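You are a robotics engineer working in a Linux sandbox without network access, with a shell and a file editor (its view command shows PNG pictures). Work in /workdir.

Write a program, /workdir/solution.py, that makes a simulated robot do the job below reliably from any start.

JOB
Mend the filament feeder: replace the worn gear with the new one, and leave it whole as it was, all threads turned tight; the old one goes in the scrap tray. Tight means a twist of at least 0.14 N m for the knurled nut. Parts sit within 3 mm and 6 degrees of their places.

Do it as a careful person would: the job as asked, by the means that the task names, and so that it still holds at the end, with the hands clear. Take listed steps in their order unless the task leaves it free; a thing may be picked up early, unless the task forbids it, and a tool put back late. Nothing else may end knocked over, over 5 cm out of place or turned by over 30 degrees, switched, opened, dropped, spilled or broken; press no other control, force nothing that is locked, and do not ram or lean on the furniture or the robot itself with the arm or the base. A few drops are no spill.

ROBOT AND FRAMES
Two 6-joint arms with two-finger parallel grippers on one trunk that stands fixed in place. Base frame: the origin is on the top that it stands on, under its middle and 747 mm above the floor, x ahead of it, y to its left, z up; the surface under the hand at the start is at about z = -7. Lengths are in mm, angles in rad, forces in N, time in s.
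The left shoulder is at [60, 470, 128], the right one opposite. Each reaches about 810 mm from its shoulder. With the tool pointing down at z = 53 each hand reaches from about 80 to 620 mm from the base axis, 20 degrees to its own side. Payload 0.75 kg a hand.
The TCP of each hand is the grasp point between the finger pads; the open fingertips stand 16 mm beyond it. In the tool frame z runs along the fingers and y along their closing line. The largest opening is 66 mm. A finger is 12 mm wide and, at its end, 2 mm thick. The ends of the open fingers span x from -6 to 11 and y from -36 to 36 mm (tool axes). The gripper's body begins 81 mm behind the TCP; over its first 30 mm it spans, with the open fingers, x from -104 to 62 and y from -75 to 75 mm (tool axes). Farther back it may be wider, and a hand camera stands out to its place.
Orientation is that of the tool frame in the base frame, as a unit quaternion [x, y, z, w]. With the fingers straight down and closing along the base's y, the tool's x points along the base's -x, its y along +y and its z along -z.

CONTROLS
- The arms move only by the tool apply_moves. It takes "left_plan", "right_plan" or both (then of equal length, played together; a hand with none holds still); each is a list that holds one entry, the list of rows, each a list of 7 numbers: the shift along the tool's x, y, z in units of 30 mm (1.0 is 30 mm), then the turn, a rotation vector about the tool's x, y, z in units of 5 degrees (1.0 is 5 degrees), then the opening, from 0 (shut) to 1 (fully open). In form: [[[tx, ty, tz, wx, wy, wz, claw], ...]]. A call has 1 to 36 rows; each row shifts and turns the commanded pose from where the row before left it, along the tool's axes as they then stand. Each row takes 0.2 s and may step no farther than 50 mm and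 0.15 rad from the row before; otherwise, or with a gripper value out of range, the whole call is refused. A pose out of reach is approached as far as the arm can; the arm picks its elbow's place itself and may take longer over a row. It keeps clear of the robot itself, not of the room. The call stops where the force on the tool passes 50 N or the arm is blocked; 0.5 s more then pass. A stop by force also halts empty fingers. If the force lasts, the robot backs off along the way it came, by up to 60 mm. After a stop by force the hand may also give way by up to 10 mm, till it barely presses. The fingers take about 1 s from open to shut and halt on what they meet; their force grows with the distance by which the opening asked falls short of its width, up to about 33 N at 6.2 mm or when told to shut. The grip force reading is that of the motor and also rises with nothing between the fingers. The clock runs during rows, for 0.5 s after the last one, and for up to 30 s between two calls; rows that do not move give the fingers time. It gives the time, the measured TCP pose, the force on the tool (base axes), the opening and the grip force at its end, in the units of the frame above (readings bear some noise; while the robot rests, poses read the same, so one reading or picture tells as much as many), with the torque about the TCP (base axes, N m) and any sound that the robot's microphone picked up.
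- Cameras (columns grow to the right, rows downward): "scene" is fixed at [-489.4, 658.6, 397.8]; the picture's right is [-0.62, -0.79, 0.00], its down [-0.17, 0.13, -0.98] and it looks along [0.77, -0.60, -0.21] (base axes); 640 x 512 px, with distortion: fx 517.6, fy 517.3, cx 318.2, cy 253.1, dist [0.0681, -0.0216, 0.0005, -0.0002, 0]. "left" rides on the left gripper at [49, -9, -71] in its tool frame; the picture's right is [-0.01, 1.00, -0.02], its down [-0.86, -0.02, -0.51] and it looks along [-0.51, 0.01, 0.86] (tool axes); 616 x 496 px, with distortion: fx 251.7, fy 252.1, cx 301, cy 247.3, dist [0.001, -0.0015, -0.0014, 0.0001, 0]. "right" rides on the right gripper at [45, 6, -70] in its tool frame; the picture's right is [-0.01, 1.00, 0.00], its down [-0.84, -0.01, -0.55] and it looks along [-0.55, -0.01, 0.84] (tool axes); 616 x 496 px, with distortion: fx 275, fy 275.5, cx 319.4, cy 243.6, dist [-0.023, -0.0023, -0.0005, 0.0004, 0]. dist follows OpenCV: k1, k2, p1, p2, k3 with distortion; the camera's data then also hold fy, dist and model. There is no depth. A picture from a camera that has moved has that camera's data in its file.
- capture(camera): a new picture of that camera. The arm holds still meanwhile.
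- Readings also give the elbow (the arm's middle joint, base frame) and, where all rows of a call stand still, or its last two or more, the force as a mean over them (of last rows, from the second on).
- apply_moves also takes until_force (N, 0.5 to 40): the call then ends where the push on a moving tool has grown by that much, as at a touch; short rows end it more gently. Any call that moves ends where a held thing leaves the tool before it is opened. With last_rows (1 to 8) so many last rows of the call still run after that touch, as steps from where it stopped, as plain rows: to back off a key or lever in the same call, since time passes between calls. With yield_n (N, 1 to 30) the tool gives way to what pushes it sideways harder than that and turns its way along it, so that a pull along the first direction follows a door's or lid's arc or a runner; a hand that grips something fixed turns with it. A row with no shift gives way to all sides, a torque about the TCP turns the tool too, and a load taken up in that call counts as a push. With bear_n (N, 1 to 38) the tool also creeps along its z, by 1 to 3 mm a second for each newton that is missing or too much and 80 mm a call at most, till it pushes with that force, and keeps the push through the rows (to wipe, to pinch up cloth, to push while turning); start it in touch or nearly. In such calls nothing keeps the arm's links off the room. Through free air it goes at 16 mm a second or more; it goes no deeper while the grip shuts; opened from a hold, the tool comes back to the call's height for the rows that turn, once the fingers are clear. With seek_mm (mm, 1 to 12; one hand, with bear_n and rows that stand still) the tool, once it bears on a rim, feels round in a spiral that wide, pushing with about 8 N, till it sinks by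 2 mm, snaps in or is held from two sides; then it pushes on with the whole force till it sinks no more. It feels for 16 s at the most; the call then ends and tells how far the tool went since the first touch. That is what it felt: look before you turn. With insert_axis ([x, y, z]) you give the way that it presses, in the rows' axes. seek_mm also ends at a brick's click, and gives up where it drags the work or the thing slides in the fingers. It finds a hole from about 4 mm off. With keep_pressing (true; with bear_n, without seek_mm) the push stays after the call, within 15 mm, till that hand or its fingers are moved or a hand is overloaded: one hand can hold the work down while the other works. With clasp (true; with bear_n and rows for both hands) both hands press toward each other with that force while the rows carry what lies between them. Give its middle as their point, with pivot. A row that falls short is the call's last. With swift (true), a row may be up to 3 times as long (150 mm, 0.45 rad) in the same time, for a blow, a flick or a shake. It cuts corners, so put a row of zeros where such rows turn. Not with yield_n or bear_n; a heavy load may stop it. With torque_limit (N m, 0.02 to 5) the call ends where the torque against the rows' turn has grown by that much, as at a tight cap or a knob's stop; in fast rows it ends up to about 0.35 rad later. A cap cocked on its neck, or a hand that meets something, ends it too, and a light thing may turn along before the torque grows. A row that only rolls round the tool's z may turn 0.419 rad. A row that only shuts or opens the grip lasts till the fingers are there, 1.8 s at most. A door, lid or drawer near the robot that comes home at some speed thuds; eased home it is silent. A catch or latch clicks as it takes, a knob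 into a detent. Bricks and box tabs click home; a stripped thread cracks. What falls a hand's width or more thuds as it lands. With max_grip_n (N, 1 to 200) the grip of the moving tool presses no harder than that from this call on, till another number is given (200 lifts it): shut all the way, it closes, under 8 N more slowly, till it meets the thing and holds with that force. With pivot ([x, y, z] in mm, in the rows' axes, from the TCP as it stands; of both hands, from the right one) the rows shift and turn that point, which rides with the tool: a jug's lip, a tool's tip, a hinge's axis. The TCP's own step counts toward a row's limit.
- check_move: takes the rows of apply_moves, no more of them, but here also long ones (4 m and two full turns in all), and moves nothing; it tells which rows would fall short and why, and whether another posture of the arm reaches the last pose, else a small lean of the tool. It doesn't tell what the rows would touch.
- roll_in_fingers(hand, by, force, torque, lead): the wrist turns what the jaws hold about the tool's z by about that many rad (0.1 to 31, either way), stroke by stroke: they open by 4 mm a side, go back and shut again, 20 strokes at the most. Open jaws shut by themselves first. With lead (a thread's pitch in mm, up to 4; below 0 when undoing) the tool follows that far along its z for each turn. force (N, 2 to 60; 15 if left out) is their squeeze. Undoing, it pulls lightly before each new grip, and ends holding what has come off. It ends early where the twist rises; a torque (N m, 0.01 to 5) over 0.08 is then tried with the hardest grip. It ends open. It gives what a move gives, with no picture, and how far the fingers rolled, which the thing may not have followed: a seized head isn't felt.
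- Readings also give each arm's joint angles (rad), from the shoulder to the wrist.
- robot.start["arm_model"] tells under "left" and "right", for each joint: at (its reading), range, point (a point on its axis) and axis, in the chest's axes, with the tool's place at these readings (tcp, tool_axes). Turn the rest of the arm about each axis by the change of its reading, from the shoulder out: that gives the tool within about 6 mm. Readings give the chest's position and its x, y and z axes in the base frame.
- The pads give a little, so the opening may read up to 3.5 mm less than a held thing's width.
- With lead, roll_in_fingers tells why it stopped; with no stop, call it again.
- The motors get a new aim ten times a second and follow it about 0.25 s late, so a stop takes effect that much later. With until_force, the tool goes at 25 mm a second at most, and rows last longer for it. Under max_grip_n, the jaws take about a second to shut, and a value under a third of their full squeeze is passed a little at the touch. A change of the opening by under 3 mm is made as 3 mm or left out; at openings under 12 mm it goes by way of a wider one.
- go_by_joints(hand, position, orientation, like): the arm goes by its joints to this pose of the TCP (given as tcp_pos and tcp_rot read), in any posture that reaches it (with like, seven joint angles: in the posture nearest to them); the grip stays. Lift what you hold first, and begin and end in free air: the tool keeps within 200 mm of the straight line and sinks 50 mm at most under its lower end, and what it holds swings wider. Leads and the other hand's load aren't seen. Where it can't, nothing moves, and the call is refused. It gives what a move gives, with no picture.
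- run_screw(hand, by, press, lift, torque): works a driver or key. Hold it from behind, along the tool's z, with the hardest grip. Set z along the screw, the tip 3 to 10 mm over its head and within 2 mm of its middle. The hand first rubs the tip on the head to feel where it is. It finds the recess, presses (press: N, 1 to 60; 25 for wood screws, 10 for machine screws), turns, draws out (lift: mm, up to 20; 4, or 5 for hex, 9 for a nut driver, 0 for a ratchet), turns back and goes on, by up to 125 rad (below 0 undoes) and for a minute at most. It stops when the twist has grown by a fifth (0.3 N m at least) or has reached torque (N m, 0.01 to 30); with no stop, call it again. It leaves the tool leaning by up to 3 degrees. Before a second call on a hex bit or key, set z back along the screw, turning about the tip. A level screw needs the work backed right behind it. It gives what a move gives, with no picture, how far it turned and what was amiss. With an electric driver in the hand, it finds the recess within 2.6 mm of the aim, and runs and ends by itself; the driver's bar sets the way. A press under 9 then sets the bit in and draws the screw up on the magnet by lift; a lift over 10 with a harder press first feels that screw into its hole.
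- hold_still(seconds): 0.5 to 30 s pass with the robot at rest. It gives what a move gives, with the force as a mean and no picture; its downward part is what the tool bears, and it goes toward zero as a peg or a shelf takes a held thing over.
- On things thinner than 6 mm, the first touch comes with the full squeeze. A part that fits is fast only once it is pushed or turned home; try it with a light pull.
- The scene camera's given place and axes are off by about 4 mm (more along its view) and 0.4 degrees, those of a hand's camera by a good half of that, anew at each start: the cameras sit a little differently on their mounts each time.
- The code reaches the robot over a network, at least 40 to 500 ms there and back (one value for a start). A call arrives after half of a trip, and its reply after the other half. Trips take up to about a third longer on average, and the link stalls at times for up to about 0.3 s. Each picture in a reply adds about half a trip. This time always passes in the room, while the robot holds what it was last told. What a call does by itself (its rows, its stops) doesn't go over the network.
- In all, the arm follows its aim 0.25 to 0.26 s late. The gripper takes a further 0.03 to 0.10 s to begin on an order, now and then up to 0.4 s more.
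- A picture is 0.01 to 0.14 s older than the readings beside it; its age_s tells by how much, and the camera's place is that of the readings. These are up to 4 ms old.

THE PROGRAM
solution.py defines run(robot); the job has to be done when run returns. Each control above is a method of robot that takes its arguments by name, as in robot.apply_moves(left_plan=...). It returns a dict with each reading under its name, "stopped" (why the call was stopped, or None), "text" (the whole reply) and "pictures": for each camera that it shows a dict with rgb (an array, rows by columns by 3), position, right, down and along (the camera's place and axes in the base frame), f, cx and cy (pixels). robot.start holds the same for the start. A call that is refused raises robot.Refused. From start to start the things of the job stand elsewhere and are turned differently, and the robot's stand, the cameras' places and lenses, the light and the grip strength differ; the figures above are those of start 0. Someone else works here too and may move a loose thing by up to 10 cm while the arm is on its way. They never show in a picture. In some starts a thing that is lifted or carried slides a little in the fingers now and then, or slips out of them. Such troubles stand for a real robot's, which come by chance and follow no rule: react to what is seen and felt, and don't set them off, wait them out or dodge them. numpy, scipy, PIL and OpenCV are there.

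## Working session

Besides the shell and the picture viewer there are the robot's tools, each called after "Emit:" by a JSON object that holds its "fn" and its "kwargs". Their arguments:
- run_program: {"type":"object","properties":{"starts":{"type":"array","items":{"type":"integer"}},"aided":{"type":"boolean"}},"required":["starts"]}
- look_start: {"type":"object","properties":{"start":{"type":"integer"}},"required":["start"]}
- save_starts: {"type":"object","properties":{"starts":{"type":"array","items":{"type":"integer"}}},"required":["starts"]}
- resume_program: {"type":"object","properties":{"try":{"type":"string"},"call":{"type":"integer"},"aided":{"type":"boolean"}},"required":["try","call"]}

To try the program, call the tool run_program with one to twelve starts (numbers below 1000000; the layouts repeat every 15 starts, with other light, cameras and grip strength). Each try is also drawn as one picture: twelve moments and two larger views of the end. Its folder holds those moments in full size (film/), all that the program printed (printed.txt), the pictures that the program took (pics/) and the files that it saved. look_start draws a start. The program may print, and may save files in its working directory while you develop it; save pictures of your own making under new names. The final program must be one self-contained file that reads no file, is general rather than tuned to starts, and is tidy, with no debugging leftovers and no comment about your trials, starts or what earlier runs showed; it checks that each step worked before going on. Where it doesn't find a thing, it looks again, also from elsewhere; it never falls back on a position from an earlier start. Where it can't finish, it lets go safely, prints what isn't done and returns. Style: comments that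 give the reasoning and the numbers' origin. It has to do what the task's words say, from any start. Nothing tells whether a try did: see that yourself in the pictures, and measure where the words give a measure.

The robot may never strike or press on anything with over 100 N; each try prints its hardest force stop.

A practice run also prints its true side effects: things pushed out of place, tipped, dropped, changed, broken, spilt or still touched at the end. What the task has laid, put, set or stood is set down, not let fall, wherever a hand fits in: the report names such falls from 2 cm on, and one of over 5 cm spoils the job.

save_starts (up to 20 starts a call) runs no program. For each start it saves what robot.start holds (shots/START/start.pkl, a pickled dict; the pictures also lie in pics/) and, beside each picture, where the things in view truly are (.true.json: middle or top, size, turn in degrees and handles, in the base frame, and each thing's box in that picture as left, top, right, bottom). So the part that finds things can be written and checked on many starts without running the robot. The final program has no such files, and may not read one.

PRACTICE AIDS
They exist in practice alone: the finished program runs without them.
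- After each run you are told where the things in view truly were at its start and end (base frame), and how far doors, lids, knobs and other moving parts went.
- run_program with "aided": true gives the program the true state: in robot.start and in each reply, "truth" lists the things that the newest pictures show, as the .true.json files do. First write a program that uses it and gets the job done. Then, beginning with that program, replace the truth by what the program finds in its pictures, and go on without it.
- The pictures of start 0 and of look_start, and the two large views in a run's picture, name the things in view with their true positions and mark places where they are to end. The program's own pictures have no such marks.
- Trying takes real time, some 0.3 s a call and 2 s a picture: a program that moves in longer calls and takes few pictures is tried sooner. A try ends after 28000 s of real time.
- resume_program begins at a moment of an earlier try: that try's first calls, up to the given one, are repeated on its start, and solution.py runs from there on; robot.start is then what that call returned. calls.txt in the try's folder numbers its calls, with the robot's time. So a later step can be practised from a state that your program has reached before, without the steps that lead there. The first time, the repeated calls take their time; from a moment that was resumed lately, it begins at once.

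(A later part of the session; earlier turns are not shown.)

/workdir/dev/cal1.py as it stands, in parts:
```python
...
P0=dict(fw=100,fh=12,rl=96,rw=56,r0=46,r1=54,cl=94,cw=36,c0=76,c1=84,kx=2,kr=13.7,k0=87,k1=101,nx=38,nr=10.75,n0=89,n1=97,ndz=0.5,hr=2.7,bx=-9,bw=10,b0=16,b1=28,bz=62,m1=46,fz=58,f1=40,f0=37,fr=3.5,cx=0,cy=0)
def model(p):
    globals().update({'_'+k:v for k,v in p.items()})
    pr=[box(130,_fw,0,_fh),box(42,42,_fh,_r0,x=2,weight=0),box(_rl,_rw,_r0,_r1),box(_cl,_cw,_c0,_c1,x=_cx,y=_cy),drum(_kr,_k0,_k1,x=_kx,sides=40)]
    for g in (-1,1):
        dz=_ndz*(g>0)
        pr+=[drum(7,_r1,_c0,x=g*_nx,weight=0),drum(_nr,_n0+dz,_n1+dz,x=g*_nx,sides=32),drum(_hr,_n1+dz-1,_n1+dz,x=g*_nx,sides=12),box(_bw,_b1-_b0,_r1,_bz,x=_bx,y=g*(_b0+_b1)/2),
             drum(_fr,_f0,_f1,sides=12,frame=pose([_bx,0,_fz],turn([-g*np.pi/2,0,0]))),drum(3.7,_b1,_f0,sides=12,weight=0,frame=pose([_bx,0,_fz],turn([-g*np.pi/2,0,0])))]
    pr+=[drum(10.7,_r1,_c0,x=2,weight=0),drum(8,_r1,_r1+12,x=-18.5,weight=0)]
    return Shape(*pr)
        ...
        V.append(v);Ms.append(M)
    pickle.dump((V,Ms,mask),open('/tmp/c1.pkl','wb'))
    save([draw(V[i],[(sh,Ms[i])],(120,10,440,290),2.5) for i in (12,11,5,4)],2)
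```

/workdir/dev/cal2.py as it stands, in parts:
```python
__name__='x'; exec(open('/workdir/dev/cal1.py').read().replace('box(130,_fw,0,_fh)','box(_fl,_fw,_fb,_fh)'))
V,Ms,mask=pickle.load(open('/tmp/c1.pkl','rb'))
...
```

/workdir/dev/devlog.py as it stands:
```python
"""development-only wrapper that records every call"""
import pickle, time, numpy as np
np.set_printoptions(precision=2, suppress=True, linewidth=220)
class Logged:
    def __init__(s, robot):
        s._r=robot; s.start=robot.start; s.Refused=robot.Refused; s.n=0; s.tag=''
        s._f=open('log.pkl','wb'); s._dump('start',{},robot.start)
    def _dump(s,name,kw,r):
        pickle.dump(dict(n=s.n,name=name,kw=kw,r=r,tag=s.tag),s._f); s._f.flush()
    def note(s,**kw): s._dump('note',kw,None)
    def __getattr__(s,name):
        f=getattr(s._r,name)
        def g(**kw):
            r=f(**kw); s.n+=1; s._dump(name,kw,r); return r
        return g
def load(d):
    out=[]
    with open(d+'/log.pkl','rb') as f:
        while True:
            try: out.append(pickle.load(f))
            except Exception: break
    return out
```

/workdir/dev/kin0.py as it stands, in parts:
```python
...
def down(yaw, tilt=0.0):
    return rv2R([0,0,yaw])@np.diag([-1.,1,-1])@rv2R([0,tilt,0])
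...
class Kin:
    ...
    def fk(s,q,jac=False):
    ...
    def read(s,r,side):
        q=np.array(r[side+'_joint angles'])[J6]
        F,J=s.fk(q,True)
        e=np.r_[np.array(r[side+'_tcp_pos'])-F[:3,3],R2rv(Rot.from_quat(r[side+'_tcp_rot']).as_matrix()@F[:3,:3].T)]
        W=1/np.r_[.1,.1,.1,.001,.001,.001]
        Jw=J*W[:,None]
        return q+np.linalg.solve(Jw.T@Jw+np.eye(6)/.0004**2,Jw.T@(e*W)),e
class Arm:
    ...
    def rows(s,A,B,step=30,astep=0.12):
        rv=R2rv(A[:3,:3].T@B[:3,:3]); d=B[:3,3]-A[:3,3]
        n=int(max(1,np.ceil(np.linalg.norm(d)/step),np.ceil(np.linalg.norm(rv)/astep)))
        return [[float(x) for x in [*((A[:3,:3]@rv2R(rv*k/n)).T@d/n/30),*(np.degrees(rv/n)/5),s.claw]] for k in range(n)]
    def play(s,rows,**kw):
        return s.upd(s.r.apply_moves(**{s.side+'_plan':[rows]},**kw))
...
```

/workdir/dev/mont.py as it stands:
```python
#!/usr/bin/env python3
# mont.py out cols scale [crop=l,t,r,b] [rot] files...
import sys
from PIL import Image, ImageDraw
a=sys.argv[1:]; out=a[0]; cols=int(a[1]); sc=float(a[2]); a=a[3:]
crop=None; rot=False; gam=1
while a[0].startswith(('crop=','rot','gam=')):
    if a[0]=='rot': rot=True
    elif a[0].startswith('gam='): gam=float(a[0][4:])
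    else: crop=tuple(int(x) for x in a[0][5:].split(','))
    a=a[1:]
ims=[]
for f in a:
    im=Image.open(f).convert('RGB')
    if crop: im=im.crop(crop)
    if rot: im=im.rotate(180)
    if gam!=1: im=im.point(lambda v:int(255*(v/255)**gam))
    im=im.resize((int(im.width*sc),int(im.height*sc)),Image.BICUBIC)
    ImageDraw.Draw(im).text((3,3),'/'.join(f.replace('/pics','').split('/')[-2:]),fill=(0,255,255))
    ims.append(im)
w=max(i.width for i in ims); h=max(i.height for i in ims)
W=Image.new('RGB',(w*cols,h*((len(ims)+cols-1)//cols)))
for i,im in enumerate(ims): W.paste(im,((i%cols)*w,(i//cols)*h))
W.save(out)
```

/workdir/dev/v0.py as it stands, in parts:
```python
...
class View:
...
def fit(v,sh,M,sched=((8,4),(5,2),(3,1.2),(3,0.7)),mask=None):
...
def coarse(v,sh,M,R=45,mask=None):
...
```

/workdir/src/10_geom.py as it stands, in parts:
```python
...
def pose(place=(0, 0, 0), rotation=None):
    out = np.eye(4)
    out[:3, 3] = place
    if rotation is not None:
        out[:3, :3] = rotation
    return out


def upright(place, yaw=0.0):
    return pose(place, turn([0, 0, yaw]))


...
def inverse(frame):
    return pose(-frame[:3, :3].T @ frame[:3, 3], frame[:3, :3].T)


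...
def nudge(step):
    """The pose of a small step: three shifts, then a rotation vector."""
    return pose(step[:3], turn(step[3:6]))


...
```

```bash
cd /workdir; dev/mont.py /tmp/a.png 1 2.4 crop=0,160,616,496 gam=0.5 runs/003_start4/pics/027_left.png shots/4/pics/000_right.png; python3 -c "
exec(open('/workdir/dev/v0.py').read())
for s in range(15):
    d=pickle.load(open(f'shots/{s}/start.pkl','rb'))
    for h in ('left','right'):
        v=View(d['pictures'][h]); T=pose(d[h+'_tcp_pos'],Rotation.from_quat(d[h+'_tcp_rot']).as_matrix()); X=inverse(T)@v.read
        print(s,h[0],X[:3,3].round(0),X[:3,2],v.f[0],v.rgb.shape[:2],end=' | ')
    print()
"
```

```text
0 l [ 48. -10. -72.] [-0.51  0.01  0.86] 251.7 (496, 616) | 0 r [ 45.   8. -70.] [-0.55 -0.01  0.84] 275.0 (496, 616) | 
1 l [ 45.  -2. -71.] [-0.5   0.04  0.86] 260.8 (496, 616) | 1 r [ 47.   1. -72.] [-0.58 -0.1   0.81] 340.8 (496, 616) | 
2 l [ 45.  -7. -74.] [-0.56 -0.03  0.83] 289.5 (496, 616) | 2 r [ 48.  -1. -70.] [-0.58  0.03  0.81] 276.0 (496, 616) | 
3 l [ 50.  -5. -77.] [-0.62  0.09  0.78] 257.3 (496, 616) | 3 r [ 50.   1. -71.] [-0.52 -0.02  0.85] 304.4 (496, 616) | 
4 l [ 47.   2. -77.] [-0.6   0.1   0.79] 248.8 (496, 616) | 4 r [ 47.   9. -72.] [-0.59 -0.08  0.8 ] 310.7 (496, 616) | 
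5 l [ 47.   2. -74.] [-0.56 -0.    0.83] 298.9 (496, 616) | 5 r [ 45.  -1. -71.] [-0.56  0.02  0.83] 296.8 (496, 616) | 
6 l [ 49.  -9. -73.] [-0.6   0.08  0.8 ] 312.9 (496, 616) | 6 r [ 52.   3. -71.] [-0.62 -0.06  0.78] 301.7 (496, 616) | 
7 l [ 49.  -3. -75.] [-0.61 -0.    0.79] 275.3 (496, 616) | 7 r [ 46.   3. -73.] [-0.54 -0.09  0.83] 257.0 (496, 616) | 
8 l [ 46.   1. -71.] [-0.53  0.03  0.85] 293.9 (496, 616) | 8 r [ 47.   6. -71.] [-0.63 -0.06  0.77] 248.6 (496, 616) | 
9 l [ 42.  -9. -71.] [-0.62  0.07  0.78] 301.2 (496, 616) | 9 r [ 47.   5. -75.] [-0.57 -0.03  0.82] 260.5 (496, 616) | 
10 l [ 47.  -4. -75.] [-0.52  0.02  0.85] 271.1 (496, 616) | 10 r [ 55.  10. -76.] [-0.54  0.03  0.84] 280.5 (496, 616) | 
11 l [ 51.  -2. -76.] [-0.63  0.09  0.77] 278.9 (496, 616) | 11 r [ 45.   4. -70.] [-0.54 -0.02  0.84] 295.7 (496, 616) | 
12 l [ 54.  -3. -74.] [-0.56  0.06  0.82] 259.6 (496, 616) | 12 r [ 47.   6. -72.] [-0.55  0.02  0.84] 308.2 (496, 616) | 
13 l [ 50.  -6. -76.] [-0.64  0.09  0.77] 298.6 (496, 616) | 13 r [ 50.   8. -73.] [-0.54 -0.04  0.84] 270.7 (496, 616) | 
14 l [ 52.  -8. -76.] [-0.59  0.04  0.81] 289.8 (496, 616) | 14 r [ 54.   4. -73.] [-0.53 -0.04  0.85] 300.4 (496, 616) | 
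```

View /tmp/a.png

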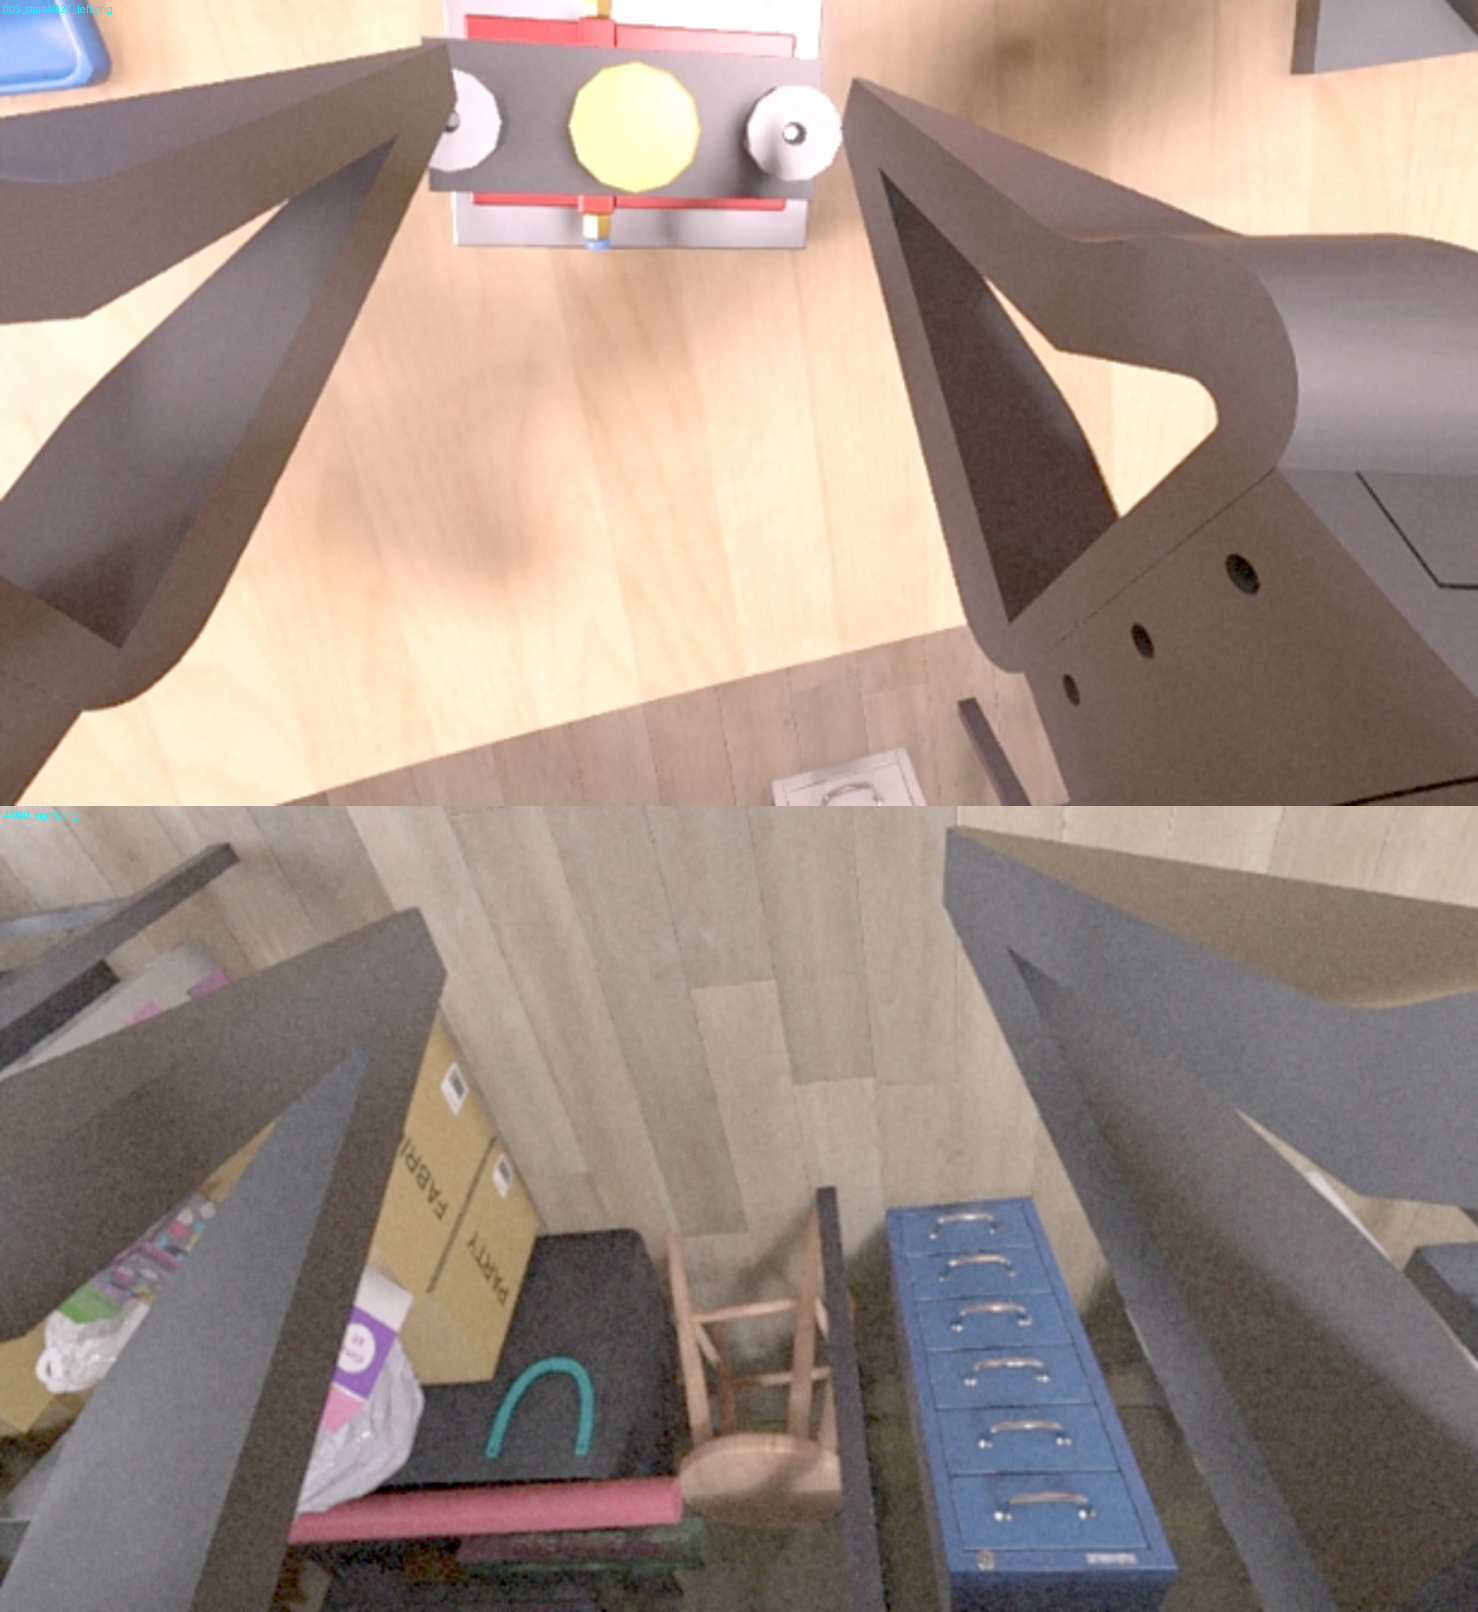

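```bash
cd /workdir; cat > dev/fr1.py <<'EOF'
import sys; sys.path.insert(0,'dev')
from devlog import *; from kin0 import *
for run,side,lim in (('runs/003_start4','left',999),('runs/003_start2','right',21)):
    L=load(run); k=Kin(L[0]['r'],side); X=[];Y=[];E=[]
    for i,e in enumerate(L):
        if e['name']=='note' and 1<e['n']<lim and e['kw']['qc'] is not None:
            r=L[i-1]['r']; q=e['kw']['q']; T,J=k.fk(q,True)
            w=np.r_[np.array(r[side+'_ft_force'])/1000,r[side+'_wrist_torque']]
            X.append((q-e['kw']['qc'])*1000); Y.append(J.T@w); E.append(k.read(r,side)[1])
    X=np.array(X);Y=np.array(Y); print(np.mean(E,0),np.std(E,0)*[1,1,1,1e3,1e3,1e3])
    for j in range(6):
        c=np.polyfit(X[:,j],Y[:,j],1); print(j,'Nm/rad %.1f bias %.2f res %.3f'%(c[0]*1e3,c[1],np.std(Y[:,j]-np.polyval(c,X[:,j]))),'range',Y[:,j].min().round(2),Y[:,j].max().round(2))
    print(np.c_[X,Y][:16])
EOF
python3 dev/fr1.py
```

```text
[ 0.18 -0.11 -0.07  0.   -0.    0.  ] [0.21 0.24 0.22 1.11 0.99 1.3 ]
0 Nm/rad 33.3 bias -0.05 res 0.200 range -0.43 0.59
1 Nm/rad 3.8 bias 0.05 res 0.448 range -0.86 1.08
2 Nm/rad 150.8 bias 0.15 res 0.697 range -1.94 2.64
3 Nm/rad 5.8 bias 0.04 res 0.103 range -0.28 0.26
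4 Nm/rad -28.3 bias 0.32 res 0.555 range -1.2 1.31
5 Nm/rad 1.7 bias -0.01 res 0.025 range -0.06 0.07
[[ -1.61   3.68   6.49  -5.74   3.02  -1.21  -0.32   0.61   2.12  -0.07   1.31   0.01]
 [ -0.02   1.59 -10.    -7.56   3.89  -0.71  -0.24  -0.86  -0.83  -0.11  -0.05  -0.01]
 [ -0.03   1.95 -16.58  -7.72  10.43   1.18  -0.07  -0.74  -0.8   -0.    -0.08  -0.  ]
 [  0.14   7.06  -7.35  -7.92   4.19  -2.93  -0.14  -0.75  -1.31  -0.09  -0.42  -0.04]
 [  0.47   6.94  -5.66  -9.17   4.68   3.86   0.25   0.04   0.43   0.17   0.14   0.  ]
 [  1.36   6.51  -3.6   -9.7    3.42  13.47   0.15  -0.85  -0.57   0.14  -0.1    0.05]
 [  1.51   6.5   -4.   -10.43   6.57  14.98  -0.27  -0.3    0.29  -0.03   0.21   0.05]
 [  1.48   6.46  -3.88  -8.63   4.68   9.95  -0.07  -0.32  -0.25  -0.07   0.08   0.01]
 [  1.49   6.52  -3.63  -8.13   3.39   1.15   0.15   0.08   0.38   0.02   0.09   0.01]
 [ -2.88   1.43   9.16  -6.08   2.32   3.45   0.04   0.86   2.64  -0.03   1.3    0.01]
 [  5.72  -2.83   6.85 -17.07  -2.26   6.62   0.49   0.25   2.03  -0.28   1.19   0.01]
 [  1.36  22.93  -7.02  -3.04   6.04   0.49   0.48  -0.12  -1.94  -0.15  -1.2   -0.02]
 [ -2.38   2.05  -6.38  -5.03   7.84   0.67   0.02  -0.7   -0.63  -0.18   0.11  -0.02]
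 [  2.15  15.75  11.81 -20.14  -2.9   10.72   0.04   1.02   1.37  -0.03   0.27  -0.02]
 [  2.61   0.97  14.07 -15.08  -3.24  11.08   0.25   0.71   2.45   0.12   1.22   0.02]
 [ -0.53   1.2   10.68 -15.31  -1.73   8.08  -0.23   0.29   1.44  -0.13   0.85   0.  ]]
[ 0.05 -0.07  0.18  0.   -0.    0.  ] [0.13 0.23 0.21 1.29 1.43 0.77]
0 Nm/rad -81.0 bias -0.04 res 0.241 range -0.65 0.17
1 Nm/rad -71.1 bias 1.35 res 0.573 range -1.02 1.53
2 Nm/rad 221.1 bias 1.07 res 1.746 range -3.34 2.97
3 Nm/rad 27.2 bias -0.01 res 0.088 range -0.18 0.08
4 Nm/rad -245.0 bias 1.07 res 1.258 range -2.73 2.43
5 Nm/rad 1.9 bias 0.01 res 0.023 range -0.02 0.04
[[  1.55  -2.98  -4.32  -0.54   5.98   4.23  -0.65   1.53   2.97  -0.17   2.22  -0.01]
 [  1.39  25.26 -15.12  -0.12  15.52   1.44   0.04  -0.69  -3.34   0.08  -2.73   0.01]
 [  1.59  16.66  -9.36  -0.38   9.89   1.16   0.06  -1.02  -2.78   0.06  -1.92  -0.01]
 [  1.24  17.16  -3.66  -2.89   3.42   8.21   0.01  -0.04  -1.69  -0.03  -1.49   0.04]
 [  1.08  17.44  -4.19  -2.47   3.89   3.13  -0.38   0.19  -0.58  -0.17  -0.6   -0.01]
 [  1.47  16.93  -3.62  -3.52   3.33  -5.64  -0.34   0.54  -0.24  -0.18  -0.49   0.  ]
 [  1.37  17.08  -3.83  -2.66   3.93  -2.56   0.08   1.39   0.91  -0.02  -0.01   0.04]
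 [  1.57  17.01  -6.32  -2.65   5.91  -4.6   -0.19   0.29  -0.48  -0.14  -0.57  -0.02]
 [  0.71  16.98  -5.    -3.66   5.07   2.29   0.17   0.01  -0.9    0.01  -0.77   0.04]
 [ -0.55   7.99 -10.03  -3.3    2.82   2.07  -0.08   0.69   2.35  -0.09   2.43   0.04]]
```

```bash
cd /workdir; cat > solution.py <<'EOF'
import sys; sys.path.insert(0,'/workdir/dev')
from devlog import *; from kin0 import *
def run(robot):
    robot=Logged(robot)
    tr={t['name']:t for t in robot.start['truth']}
    f=np.array(tr['feeder cover']['centre']); fy=np.radians(tr['feeder cover']['yaw'])
    side='right' if f[1]<0 else 'left'; sg=-1 if side=='right' else 1
    a=Arm(robot,side); b=Arm(robot,'left' if side=='right' else 'right')
    b.go(T_(down(0),[330,-sg*440,300]))
    a.go(T_(down(0),f+[0,0,150]))
    a.go(T_(down(0),f+[0,0,90]))
    q0=a.qc.copy()
    sc=np.array([.5,1,-.7,.7,.7,.5])
    for d in [20,40,*range(35,-41,-5),*range(-35,41,5)]:
        robot.tag='ramp'; a.go(a.k.fk(q0+sc*d/1000))
    for d in [41,42,43,44,45,46,47,48,-40,0,40,0]:
        robot.tag='ramp2'; a.go(a.k.fk(q0+sc*d/1000))
    robot.tag='still'; a.play([[0,0,0,0,0,0,1]]*20); a.go(a.C)
    for amp in (0.5,1.5,4.5):
        for d in (40,-40):
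            robot.tag='pre'; a.go(a.k.fk(q0+sc*d/1000)); a.go(a.k.fk(q0),step=2)
            robot.tag=f'wig{amp}'; a.play([[0,0,0,0,0,amp*x,1] for x in (1,-1,-1,1)*3]); a.go(a.C)
    for d in (40,-40,40,-40):
        robot.tag='pre'; a.go(a.k.fk(q0+sc*d/1000)); a.go(a.k.fk(q0),step=2)
        robot.tag='dither'; rows=[];A=a.C
        for i in range(17):
            B=a.k.fk(q0+sc*(-1)**i*0.024*(1-i/16)); rows+=a.rows(A,B,50,.15); A=B
        a.play(rows); a.go(a.C)
EOF
```

```text
(no output)
```

Emit:
{"fn": "run_program", "kwargs": {"starts": [2,4,10], "aided": true}}

```text
start 2: the program ran to its end; ended at 160 s after 91 calls; force stops 0; side effects: none; picture: runs/004_start2/film.png
truly, at the start (base frame, mm): feeder body middle [309.0, -21.0, 39.0], turned -59.0 degrees; idler bearing middle [300.0, -5.0, 50.0], turned -59.0 degrees; new gear middle [195.0, 129.0, 5.0], turned 31.0 degrees; feeder cover middle [309.0, -21.0, 70.0], turned -59.0 degrees; knurled nut middle [290.0, 11.0, 81.0], turned 74.0 degrees; knurled nut middle [329.0, -53.0, 80.0], turned -59.0 degrees; feed knob middle [310.0, -22.0, 84.0], turned -59.0 degrees; worn gear middle [310.0, -22.0, 54.0], turned -59.0 degrees; scrap tray top [165.0, -194.0, -5.0], turned -61.0 degrees; parts tray middle [235.0, 178.0, -4.0], turned -68.0 degrees; leaflet middle [534.0, 76.0, 124.0], turned -87.0 degrees; scrap tray middle [165.0, -194.0, 1.0], turned -61.0 degrees; clicker case middle [231.0, -470.0, 1.0], turned -3.0 degrees; toy crab middle [372.0, -492.0, 3.0], turned 38.0 degrees
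truly, at the end (base frame, mm): feeder body middle [309.0, -21.0, 39.0], turned -59.0 degrees; idler bearing middle [300.0, -5.0, 50.0], turned -59.0 degrees; new gear middle [195.0, 129.0, 5.0], turned 31.0 degrees; feeder cover middle [309.0, -21.0, 70.0], turned -59.0 degrees; knurled nut middle [290.0, 11.0, 81.0], turned 74.0 degrees; knurled nut middle [329.0, -53.0, 80.0], turned -59.0 degrees; feed knob middle [310.0, -22.0, 84.0], turned -59.0 degrees; worn gear middle [310.0, -22.0, 54.0], turned -59.0 degrees; scrap tray top [165.0, -194.0, -5.0], turned -61.0 degrees; leaflet middle [534.0, 76.0, 124.0], turned -87.0 degrees; parts tray middle [235.0, 178.0, -4.0], turned -68.0 degrees; scrap tray middle [165.0, -194.0, 1.0], turned -61.0 degrees

start 4: the program ran to its end; ended at 128 s after 91 calls; force stops 0; side effects: none; picture: runs/004_start4/film.png
truly, at the start (base frame, mm): feeder body middle [151.0, 99.0, 38.0], turned 81.0 degrees; idler bearing middle [148.0, 82.0, 49.0], turned 81.0 degrees; new gear middle [95.0, -96.0, 5.0], turned -50.0 degrees; feeder cover middle [151.0, 99.0, 69.0], turned 81.0 degrees; knurled nut middle [145.0, 63.0, 79.0], turned 81.0 degrees; knurled nut middle [156.0, 135.0, 79.0], turned -17.0 degrees; feed knob middle [151.0, 101.0, 82.0], turned 81.0 degrees; worn gear middle [151.0, 101.0, 53.0], turned 81.0 degrees; clicker case middle [169.0, 601.0, 3.0], turned 176.0 degrees; scrap tray middle [35.0, 276.0, 1.0], turned 98.0 degrees
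truly, at the end (base frame, mm): feeder body middle [151.0, 99.0, 38.0], turned 81.0 degrees; idler bearing middle [148.0, 82.0, 49.0], turned 81.0 degrees; new gear middle [95.0, -96.0, 5.0], turned -50.0 degrees; feeder cover middle [151.0, 99.0, 69.0], turned 81.0 degrees; knurled nut middle [145.0, 63.0, 79.0], turned 81.0 degrees; knurled nut middle [156.0, 135.0, 79.0], turned -17.0 degrees; feed knob middle [151.0, 101.0, 82.0], turned 81.0 degrees; worn gear middle [151.0, 101.0, 53.0], turned 81.0 degrees; scrap tray middle [35.0, 276.0, 1.0], turned 98.0 degrees; parts tray middle [36.0, -137.0, -3.0], turned 92.0 degrees; leaflet middle [-204.0, 42.0, 124.0], turned 92.0 degrees

start 10: the program ran to its end; ended at 132 s after 91 calls; force stops 0; side effects: none; picture: runs/004_start10/film.png
truly, at the start (base frame, mm): feeder body middle [120.0, -50.0, 42.0], turned -81.0 degrees; idler bearing middle [117.0, -32.0, 54.0], turned -81.0 degrees; new gear middle [263.0, 63.0, 8.0], turned 166.0 degrees; feeder cover middle [120.0, -50.0, 74.0], turned -81.0 degrees; knurled nut middle [114.0, -13.0, 84.0], turned 130.0 degrees; knurled nut middle [126.0, -87.0, 84.0], turned -81.0 degrees; feed knob middle [120.0, -52.0, 87.0], turned -81.0 degrees; worn gear middle [120.0, -52.0, 58.0], turned -81.0 degrees; scrap tray top [194.0, -273.0, -2.0], turned -124.0 degrees; parts tray middle [296.0, 121.0, -1.0], turned -78.0 degrees; leaflet middle [531.0, 25.0, 127.0], turned -89.0 degrees; scrap tray middle [194.0, -273.0, 4.0], turned -124.0 degrees; toy crab middle [391.0, -562.0, 6.0], turned 48.0 degrees; clicker case middle [204.0, -576.0, 5.0], turned 39.0 degrees
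truly, at the end (base frame, mm): feeder body middle [120.0, -50.0, 42.0], turned -81.0 degrees; idler bearing middle [117.0, -32.0, 54.0], turned -81.0 degrees; new gear middle [263.0, 63.0, 8.0], turned 166.0 degrees; feeder cover middle [120.0, -50.0, 74.0], turned -81.0 degrees; knurled nut middle [114.0, -13.0, 84.0], turned 130.0 degrees; knurled nut middle [126.0, -87.0, 84.0], turned -81.0 degrees; feed knob middle [120.0, -52.0, 87.0], turned -81.0 degrees; worn gear middle [120.0, -52.0, 58.0], turned -81.0 degrees; scrap tray top [194.0, -273.0, -2.0], turned -124.0 degrees; scrap tray middle [194.0, -273.0, 4.0], turned -124.0 degrees; parts tray middle [296.0, 121.0, -1.0], turned -78.0 degrees; leaflet middle [531.0, 25.0, 127.0], turned -89.0 degrees
```

```bash
cd /workdir; cat > dev/fr2.py <<'EOF'
import sys,glob,cv2; sys.path.insert(0,'dev')
from devlog import *; from kin0 import *
np.set_printoptions(precision=1)
W=np.full((900,1500,3),255,np.uint8)
for r,run in enumerate(sorted(glob.glob('runs/004_*'))):
    L=[e for e in load(run) if e['name']=='note']; q0=L[2]['kw']['qc']; print(run)
    for j in range(6):
        o=np.array([125+250*j,150+300*r]); cv2.line(W,tuple(o-[120,0]),tuple(o+[120,0]),(200,200,200)); cv2.line(W,tuple(o-[0,140]),tuple(o+[0,140]),(200,200,200))
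        k=2500/abs([.5,1,-.7,.7,.7,.5][j])
        for tag,col in (('ramp',(255,0,0)),('ramp2',(0,0,255))):
            P=np.array([[(e['kw']['qc']-q0)[j]*k,-(e['kw']['q']-q0)[j]*k] for e in L if e['tag']==tag])+o
            if tag=='ramp': cv2.polylines(W,[P.astype(np.int32)],False,col)
            for p in P: cv2.circle(W,tuple(p.astype(int)),2,col,-1)
    R=np.array([(e['kw']['q']-e['kw']['qc'])*1000 for e in L if e['tag']=='ramp']); lo=R[13:18].mean(0); hi=R[-5:].mean(0); print('w',(lo-hi)/2,'b',(lo+hi)/2,'sd',R[-5:].std(0))
    for e in L:
        if e['tag'] not in('','ramp','ramp2'): print('%7s'%e['tag'],(e['kw']['q']-q0)*1000-(lo+hi)/2,end='' if e['tag']=='pre' else '\n')
cv2.imwrite('/tmp/a.png',W)
EOF
python3 dev/fr2.py
```

```text
runs/004_start10
w [ 2.6 13.2 -9.7  3.8  5.8  0.1] b [  2.2  11.7   0.9 -11.6   2.3   3.3] sd [1.  1.3 1.8 1.7 1.5 1. ]
  still [-3.   9.6 -6.8  7.4  4.2 -3.6]
    pre [ 13.7  25.3 -13.9  27.6  20.4  15.5]    pre [ 3.3 11.1 -7.3  0.5  3.1  4.8] wig0.5 [ 0.3 11.3 -7.1  0.7  3.3 -3.6]
    pre [-17.5 -27.7  18.9 -26.2 -23.8 -16.4]    pre [ -2.5 -15.6  10.3  -2.8  -4.4  -3.4] wig0.5 [ -2.7 -13.6   7.4   2.   -2.6   1.7]
    pre [ 18.8  27.  -22.1  24.7  27.6  18.8]    pre [-0.  11.4 -8.7  3.6  4.6 -0.3] wig1.5 [-0.5  5.4 -1.7  0.4 -2.3 -9.1]
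    pre [-19.  -28.4  14.6 -26.1 -17.9 -12.4]    pre [ -3.3 -16.5  12.   -5.2  -5.7   2. ] wig1.5 [ -3.3 -12.9   7.    1.8  -1.3  -0.2]
    pre [ 18.3  23.6 -17.3  24.8  24.   17.6]    pre [ 1.  11.7 -9.1  4.2  5.9 -0.4] wig4.5 [-2.3  4.6 -1.5  0.8 -0.4 -3.1]
    pre [-19.1 -30.3  17.  -22.4 -17.8 -14.5]    pre [ -5.4 -18.4  11.4  -3.4  -3.8  -2.3] wig4.5 [ -4.9 -12.7   5.7   1.9  -0.7   1.6]
    pre [ 18.5  20.3 -13.4  23.3  22.2  18.8]    pre [ 2.3  5.5 -4.7  1.8  4.5  1.8] dither [-3.5 -4.4  4.1  0.8 -0.6  1.8]
    pre [-20.6 -33.7  21.7 -23.7 -23.6 -19.2]    pre [ -6.5 -20.5  14.2  -3.2  -3.6   1.5] dither [-3.5 -5.9  4.3  3.5 -0.9 -3.4]
    pre [ 14.1  20.1 -12.2  27.1  19.7  18.7]    pre [ 1.7  5.2 -5.2  1.9  4.2  6.8] dither [-3.9 -3.7  3.1  1.6  2.1  3.8]
    pre [-20.6 -33.9  21.2 -22.1 -19.9 -16.4]    pre [ -7.4 -23.1  17.1  -1.4  -5.8  -0.4] dither [-3.  -6.4  3.6  2.   0.8  1.6]
runs/004_start2
w [ 2.1 18.3 -7.1  2.6  3.8  0.2] b [  0.2  16.3 -10.8  -2.4   8.1  -0.5] sd [0.8 1.6 1.6 1.8 2.1 0.7]
  still [-0.9  4.8  6.4 -0.1 -4.  -0.2]
    pre [ 17.6  24.5 -23.2  24.9  27.   19. ]    pre [ 3.2  8.6  2.4  1.8 -2.6 -0.1] wig0.5 [ 1.5  7.7  2.7 -1.3 -0.7 -0.4]
    pre [-16.1 -32.3  30.6 -24.3 -33.5 -14.1]    pre [ -1.2 -15.3   2.9 -10.1  -4.    2. ] wig0.5 [-0.8 -6.1 -5.7 -3.1  2.7 -2.2]
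    pre [ 18.   26.8 -24.3  24.8  20.4  17. ]    pre [ 3.6  5.4  8.8 -0.3 -9.   1.9] wig1.5 [-0.   4.8  6.5 -1.5 -5.8 -4. ]
    pre [-22.1 -26.6  20.8 -22.1 -24.9 -17.9]    pre [ -3.  -11.4   4.3  -5.2  -4.   -0.2] wig1.5 [-1.9 -7.6 -5.3 -1.5  3.  -4. ]
    pre [ 22.2  30.9 -28.8  20.5  25.7  19. ]    pre [  0.5  26.3 -16.    3.7   3.2  -2.2] wig4.5 [ 0.2  8.2  2.6  1.5 -4.1 -4. ]
    pre [-19.3 -19.6  13.7 -26.2 -22.  -12.1]    pre [ -5.2 -10.9   4.2  -1.5  -4.5  -5.3] wig4.5 [-1.3 -7.4 -2.1 -1.4 -6.1 -5.1]
    pre [ 19.4  31.3 -30.5  18.9  23.9  15.8]    pre [ 3.2 20.8 -7.   1.7 -2.   1.9] dither [ 0.2 12.  -0.2 -0.2 -7.6  2. ]
    pre [-16.  -19.3  20.3 -28.2 -30.7 -13.9]    pre [ -2.9 -15.    8.5  -4.9 -12.9   0.1] dither [ 0.2  5.1  1.6 -1.3 -8.1 -0. ]
    pre [ 19.8  29.8 -23.   20.9  17.   15.8]    pre [ 3.5 19.7 -5.5 -0.4 -3.9  1.9] dither [  0.6  10.2   5.   -3.3 -10.5   1.8]
    pre [-18.4 -22.9  27.2 -20.9 -35.4 -16.2]    pre [-1.8 -4.1 -2.3 -5.4 -3.8 -2. ] dither [  0.3   9.7 -10.9  -3.5  -2.4   1.7]
runs/004_start4
w [ 2.9 11.4 -8.   3.3  2.4  1.9] b [ 0.7 12.7 -2.1 -7.5  5.1  0.6] sd [1.  0.9 0.6 2.6 1.3 1. ]
  still [ 0.6 13.1 -3.6  3.4 -2.7  2.2]
    pre [ 13.6  27.1 -14.5  24.1  20.5  17.5]    pre [ 1.6 11.7 -5.6  3.9  0.1  2.4] wig0.5 [ 0.9  8.7 -3.5  3.5 -1.2  7.4]
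    pre [-18.3 -28.3  19.3 -24.2 -25.3 -15.9]    pre [ -0.3 -11.2  11.6  -5.3  -8.    0.1] wig0.5 [-0.1 -8.5  7.2 -2.2 -2.8  7.4]
    pre [ 20.3  26.  -14.3  23.4  18.2  21.3]    pre [  0.6  15.5 -10.2   8.5   0.4   5.5] wig1.5 [ 1.5  8.2 -2.   3.9 -6.3  3.5]
    pre [-14.9 -27.5  19.2 -23.7 -28.7 -13.7]    pre [-0.7 -9.3  9.9 -2.  -7.7  5.6] wig1.5 [-1.1 -9.4  9.9 -0.5 -6.7  2.4]
    pre [ 16.6  31.  -18.2  26.2  19.5  16.4]    pre [ 1.1 15.7 -9.4  3.9 -1.   3.7] wig4.5 [ 0.9 12.  -4.8 -0.5 -4.5  5.5]
    pre [-15.2 -24.6  16.5 -26.4 -28.7 -15.7]    pre [ 0.8 -5.8  6.  -7.6 -7.   0.3] wig4.5 [ 0.9 -3.8  3.2 -0.3 -4.6  0.4]
    pre [ 20.   32.5 -19.7  23.5  20.9  21.3]    pre [  3.9  18.  -12.2   3.3  -0.5   9.3] dither [ 1.9 10.8 -5.5 -2.3 -2.4  5.4]
    pre [-15.  -26.2  22.9 -26.4 -30.7 -13.6]    pre [ 2.7 -5.9  4.5 -9.2 -6.5  0.3] dither [ 2.2  5.3 -2.  -0.4 -4.8  2.3]
    pre [ 20.2  33.8 -24.8  27.5  25.3  21.2]    pre [  4.   20.4 -12.3   4.6   0.4   0.1] dither [ 4.3 10.1 -5.  -2.1 -0.9  5.5]
    pre [-14.3 -21.3  16.1 -26.3 -28.9 -13.8]    pre [ 1.6 -5.5  4.9 -0.3 -6.5 -1.8] dither [ 6.5 11.1 -5.9 -2.1  0.1  3.5]
```

View /tmp/a.png

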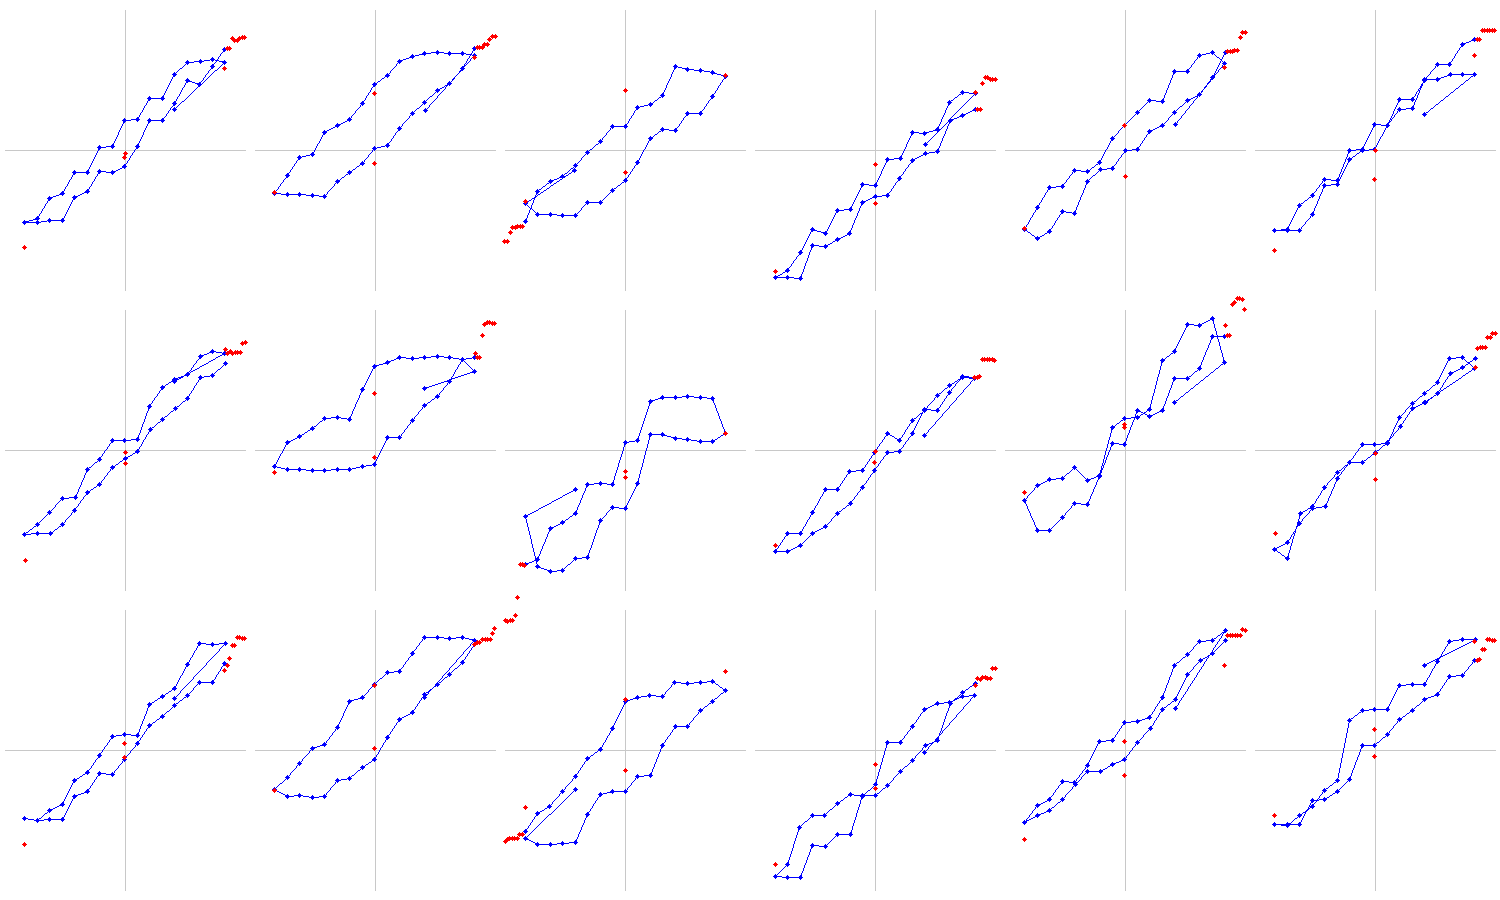

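```bash
cd /workdir; cat > dev/cal3.py <<'EOF'
__name__='x'; exec(open('/workdir/dev/cal1.py').read().replace('box(130,_fw,0,_fh)','box(_fl,_fw,_fb,_fh)'))
from kin0 import Kin
from scipy.optimize import least_squares
P0.update(rl=92.8,rw=53,r0=47,r1=54,b1=26.6,f0=35,f1=37.8,bx=-10,bw=9.3,fl=129,fb=0,fh=12.5,fw=99,n0=88,fz=58,b0=15,bz=62.8,nr=10.85,hr=2.8,fr=3.4)
mask=pickle.load(open('/tmp/c1.pkl','rb'))[2]
for run,side,s,F,upd,mk in (('runs/003_start4','left',.962,upright([151,99,-8],np.radians(81)),{},mask),('runs/003_start2','right',.987,upright([309,-21,-9],np.radians(-59)),dict(n0=89,n1=98,ndz=-1),None)):
    L=load(run); k=Kin(L[0]['r'],side); sh=model({**P0,**upd}); D=[]
    for e in L:
        if e['name']=='note': q=e['kw']['q']
        if e['name']=='capture' and len(D)<15:
            v=View(e['r']['pictures'][side]); M=inverse(v.read)@F@np.diag([s,s,s,1])
            M=coarse(v,sh,M,mask=mk); M,ql,r=fit(v,sh,M,mask=mk); M,ql,r=fit(v,sh,M,mask=mk)
            D.append((q,v.read,M@np.diag([1/s,1/s,1/s,1]),ql))
    X0=inverse(k.fk(D[0][0]))@D[0][1]
    for name,comp in (('offsets',0),('+grav',1)):
        def res(x,full=False):
            out=[]
            for q,rd,M,ql in D:
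                T,J=k.fk(q,True); tau=J.T@np.r_[0,0,-1,np.cross(T[:3,2]*-120,[0,0,-1])]/400
                C=k.fk(q+x[:6]+comp*x[17:23]*tau)@inverse(k.fk(q))@rd@nudge(x[6:12]); Fp=F@upright(x[12:15],x[15])
                Mm=M.copy(); Mm[:3,3]*=1+x[16]; top=pose([0,0,90])
                out.append(gap(Fp@top,C@Mm@top))
            out=np.array(out)
            if full: return out
            return np.r_[(out/[.3,.3,.3,.003,.003,.003]).ravel(),x/np.r_[[.03]*6,[2]*3,[.004]*3,[.4]*3,.006,.03,[.02]*6]]
        r=least_squares(res,np.zeros(23),loss='soft_l1',x_scale='jac'); x=r.x
        print(run,name,'dq',np.degrees(x[:6]),'X',x[6:9],np.degrees(x[9:12]),'s %.4f'%(s*(1+x[16])),'comp',np.degrees(x[17:]),'cost',r.cost)
        o=res(x,True)
        if not comp: print(np.c_[o[:,:3],np.degrees(o[:,3:]),[d[3] for d in D]])
EOF
python3 dev/cal3.py
```

```text
runs/003_start4 offsets dq [ 0.13  0.2   0.06 -1.8   0.39 -0.23] X [ 2.34 -2.01 -0.68] [-0.01  0.1   0.06] s 0.9577 comp [0. 0. 0. 0. 0. 0.] cost 31.47595965947515
[[-0.31  0.15 -0.05 -0.17 -0.08 -0.03  0.7 ]
 [-0.03  0.18 -0.21 -0.09 -0.09 -0.01  0.72]
 [ 0.08 -0.1   0.   -0.06 -0.08 -0.01  0.71]
 [ 0.25  0.05  0.06  0.11  0.68  0.04  0.71]
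 [ 0.08 -0.04  0.4  -0.47  0.12 -0.04  0.72]
 [-0.08 -0.06 -0.15 -0.05 -0.08  0.    0.71]
 [-0.04  0.12  0.05 -0.07  0.59 -0.11  0.73]
 [-0.05 -0.07 -0.32 -0.06  0.11 -0.05  0.73]
 [ 0.07  0.04  0.2  -0.05 -0.08 -0.01  0.71]
 [ 0.35  0.06  0.15  0.1   0.31  0.03  0.72]
 [-0.07  0.28 -0.3   0.03  0.19 -0.05  0.74]
 [-0.27 -0.31 -0.12  0.06 -0.34  0.25  0.71]
 [-0.24  0.05  0.1  -0.17 -0.99  0.14  0.68]
 [ 0.04 -0.01 -0.08  0.07  0.2   0.01  0.68]
 [ 0.1  -0.09  0.11 -0.09 -0.1  -0.    0.7 ]]
runs/003_start4 +grav dq [ 0.16  0.47  0.12 -1.8   0.46 -0.19] X [ 2.36 -2.01 -0.81] [-0.01  0.1   0.06] s 0.9589 comp [-0.   -0.2  -0.28 -0.48  0.67 -0.  ] cost 31.068836835995473
runs/003_start2 offsets dq [ 1.2   0.46 -0.2  -3.15 -0.26  2.63] X [-1.68  0.78  0.96] [ 0.   -0.01  0.05] s 0.9843 comp [0. 0. 0. 0. 0. 0.] cost 27.251925450361668
[[ 0.11 -0.31 -0.1   0.24  0.1   0.04  0.71]
 [ 0.13 -0.03  0.08  0.24 -0.02  0.07  0.69]
 [-0.1  -0.13 -0.17  0.12 -0.16 -0.04  0.64]
 [ 0.23 -0.14 -0.02  0.22  0.11  0.18  0.65]
 [-0.03 -0.21 -0.13  0.09  0.17 -0.02  0.72]
 [ 0.16 -0.04 -0.11  0.03 -0.2  -0.07  0.64]
 [-0.06  0.    0.09 -0.22  0.7   0.07  0.66]
 [-0.06 -0.19  0.13  0.05 -0.   -0.02  0.68]
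 [ 0.04 -0.11 -0.04  0.18 -0.14  0.02  0.65]
 [-0.03 -0.05 -0.06  0.02  0.02  0.02  0.71]
 [ 0.56  0.16 -0.06 -0.28  0.27  0.06  0.71]
 [-0.76  0.22  0.06 -0.04 -0.03 -0.06  0.63]
 [ 0.1   0.44 -0.06  0.09  0.12 -0.21  0.56]
 [-0.41  0.28  0.23 -0.15  0.07 -0.05  0.6 ]
 [-0.51  0.06  0.22 -0.13  0.41  0.02  0.67]]
runs/003_start2 +grav dq [ 1.18  0.74 -0.24 -3.11 -0.26  2.73] X [-1.64  0.97  0.74] [ 0.01 -0.03  0.03] s 0.9843 comp [ 0.   -0.16 -0.05 -2.44 -0.34 -0.  ] cost 25.49798527589468
```

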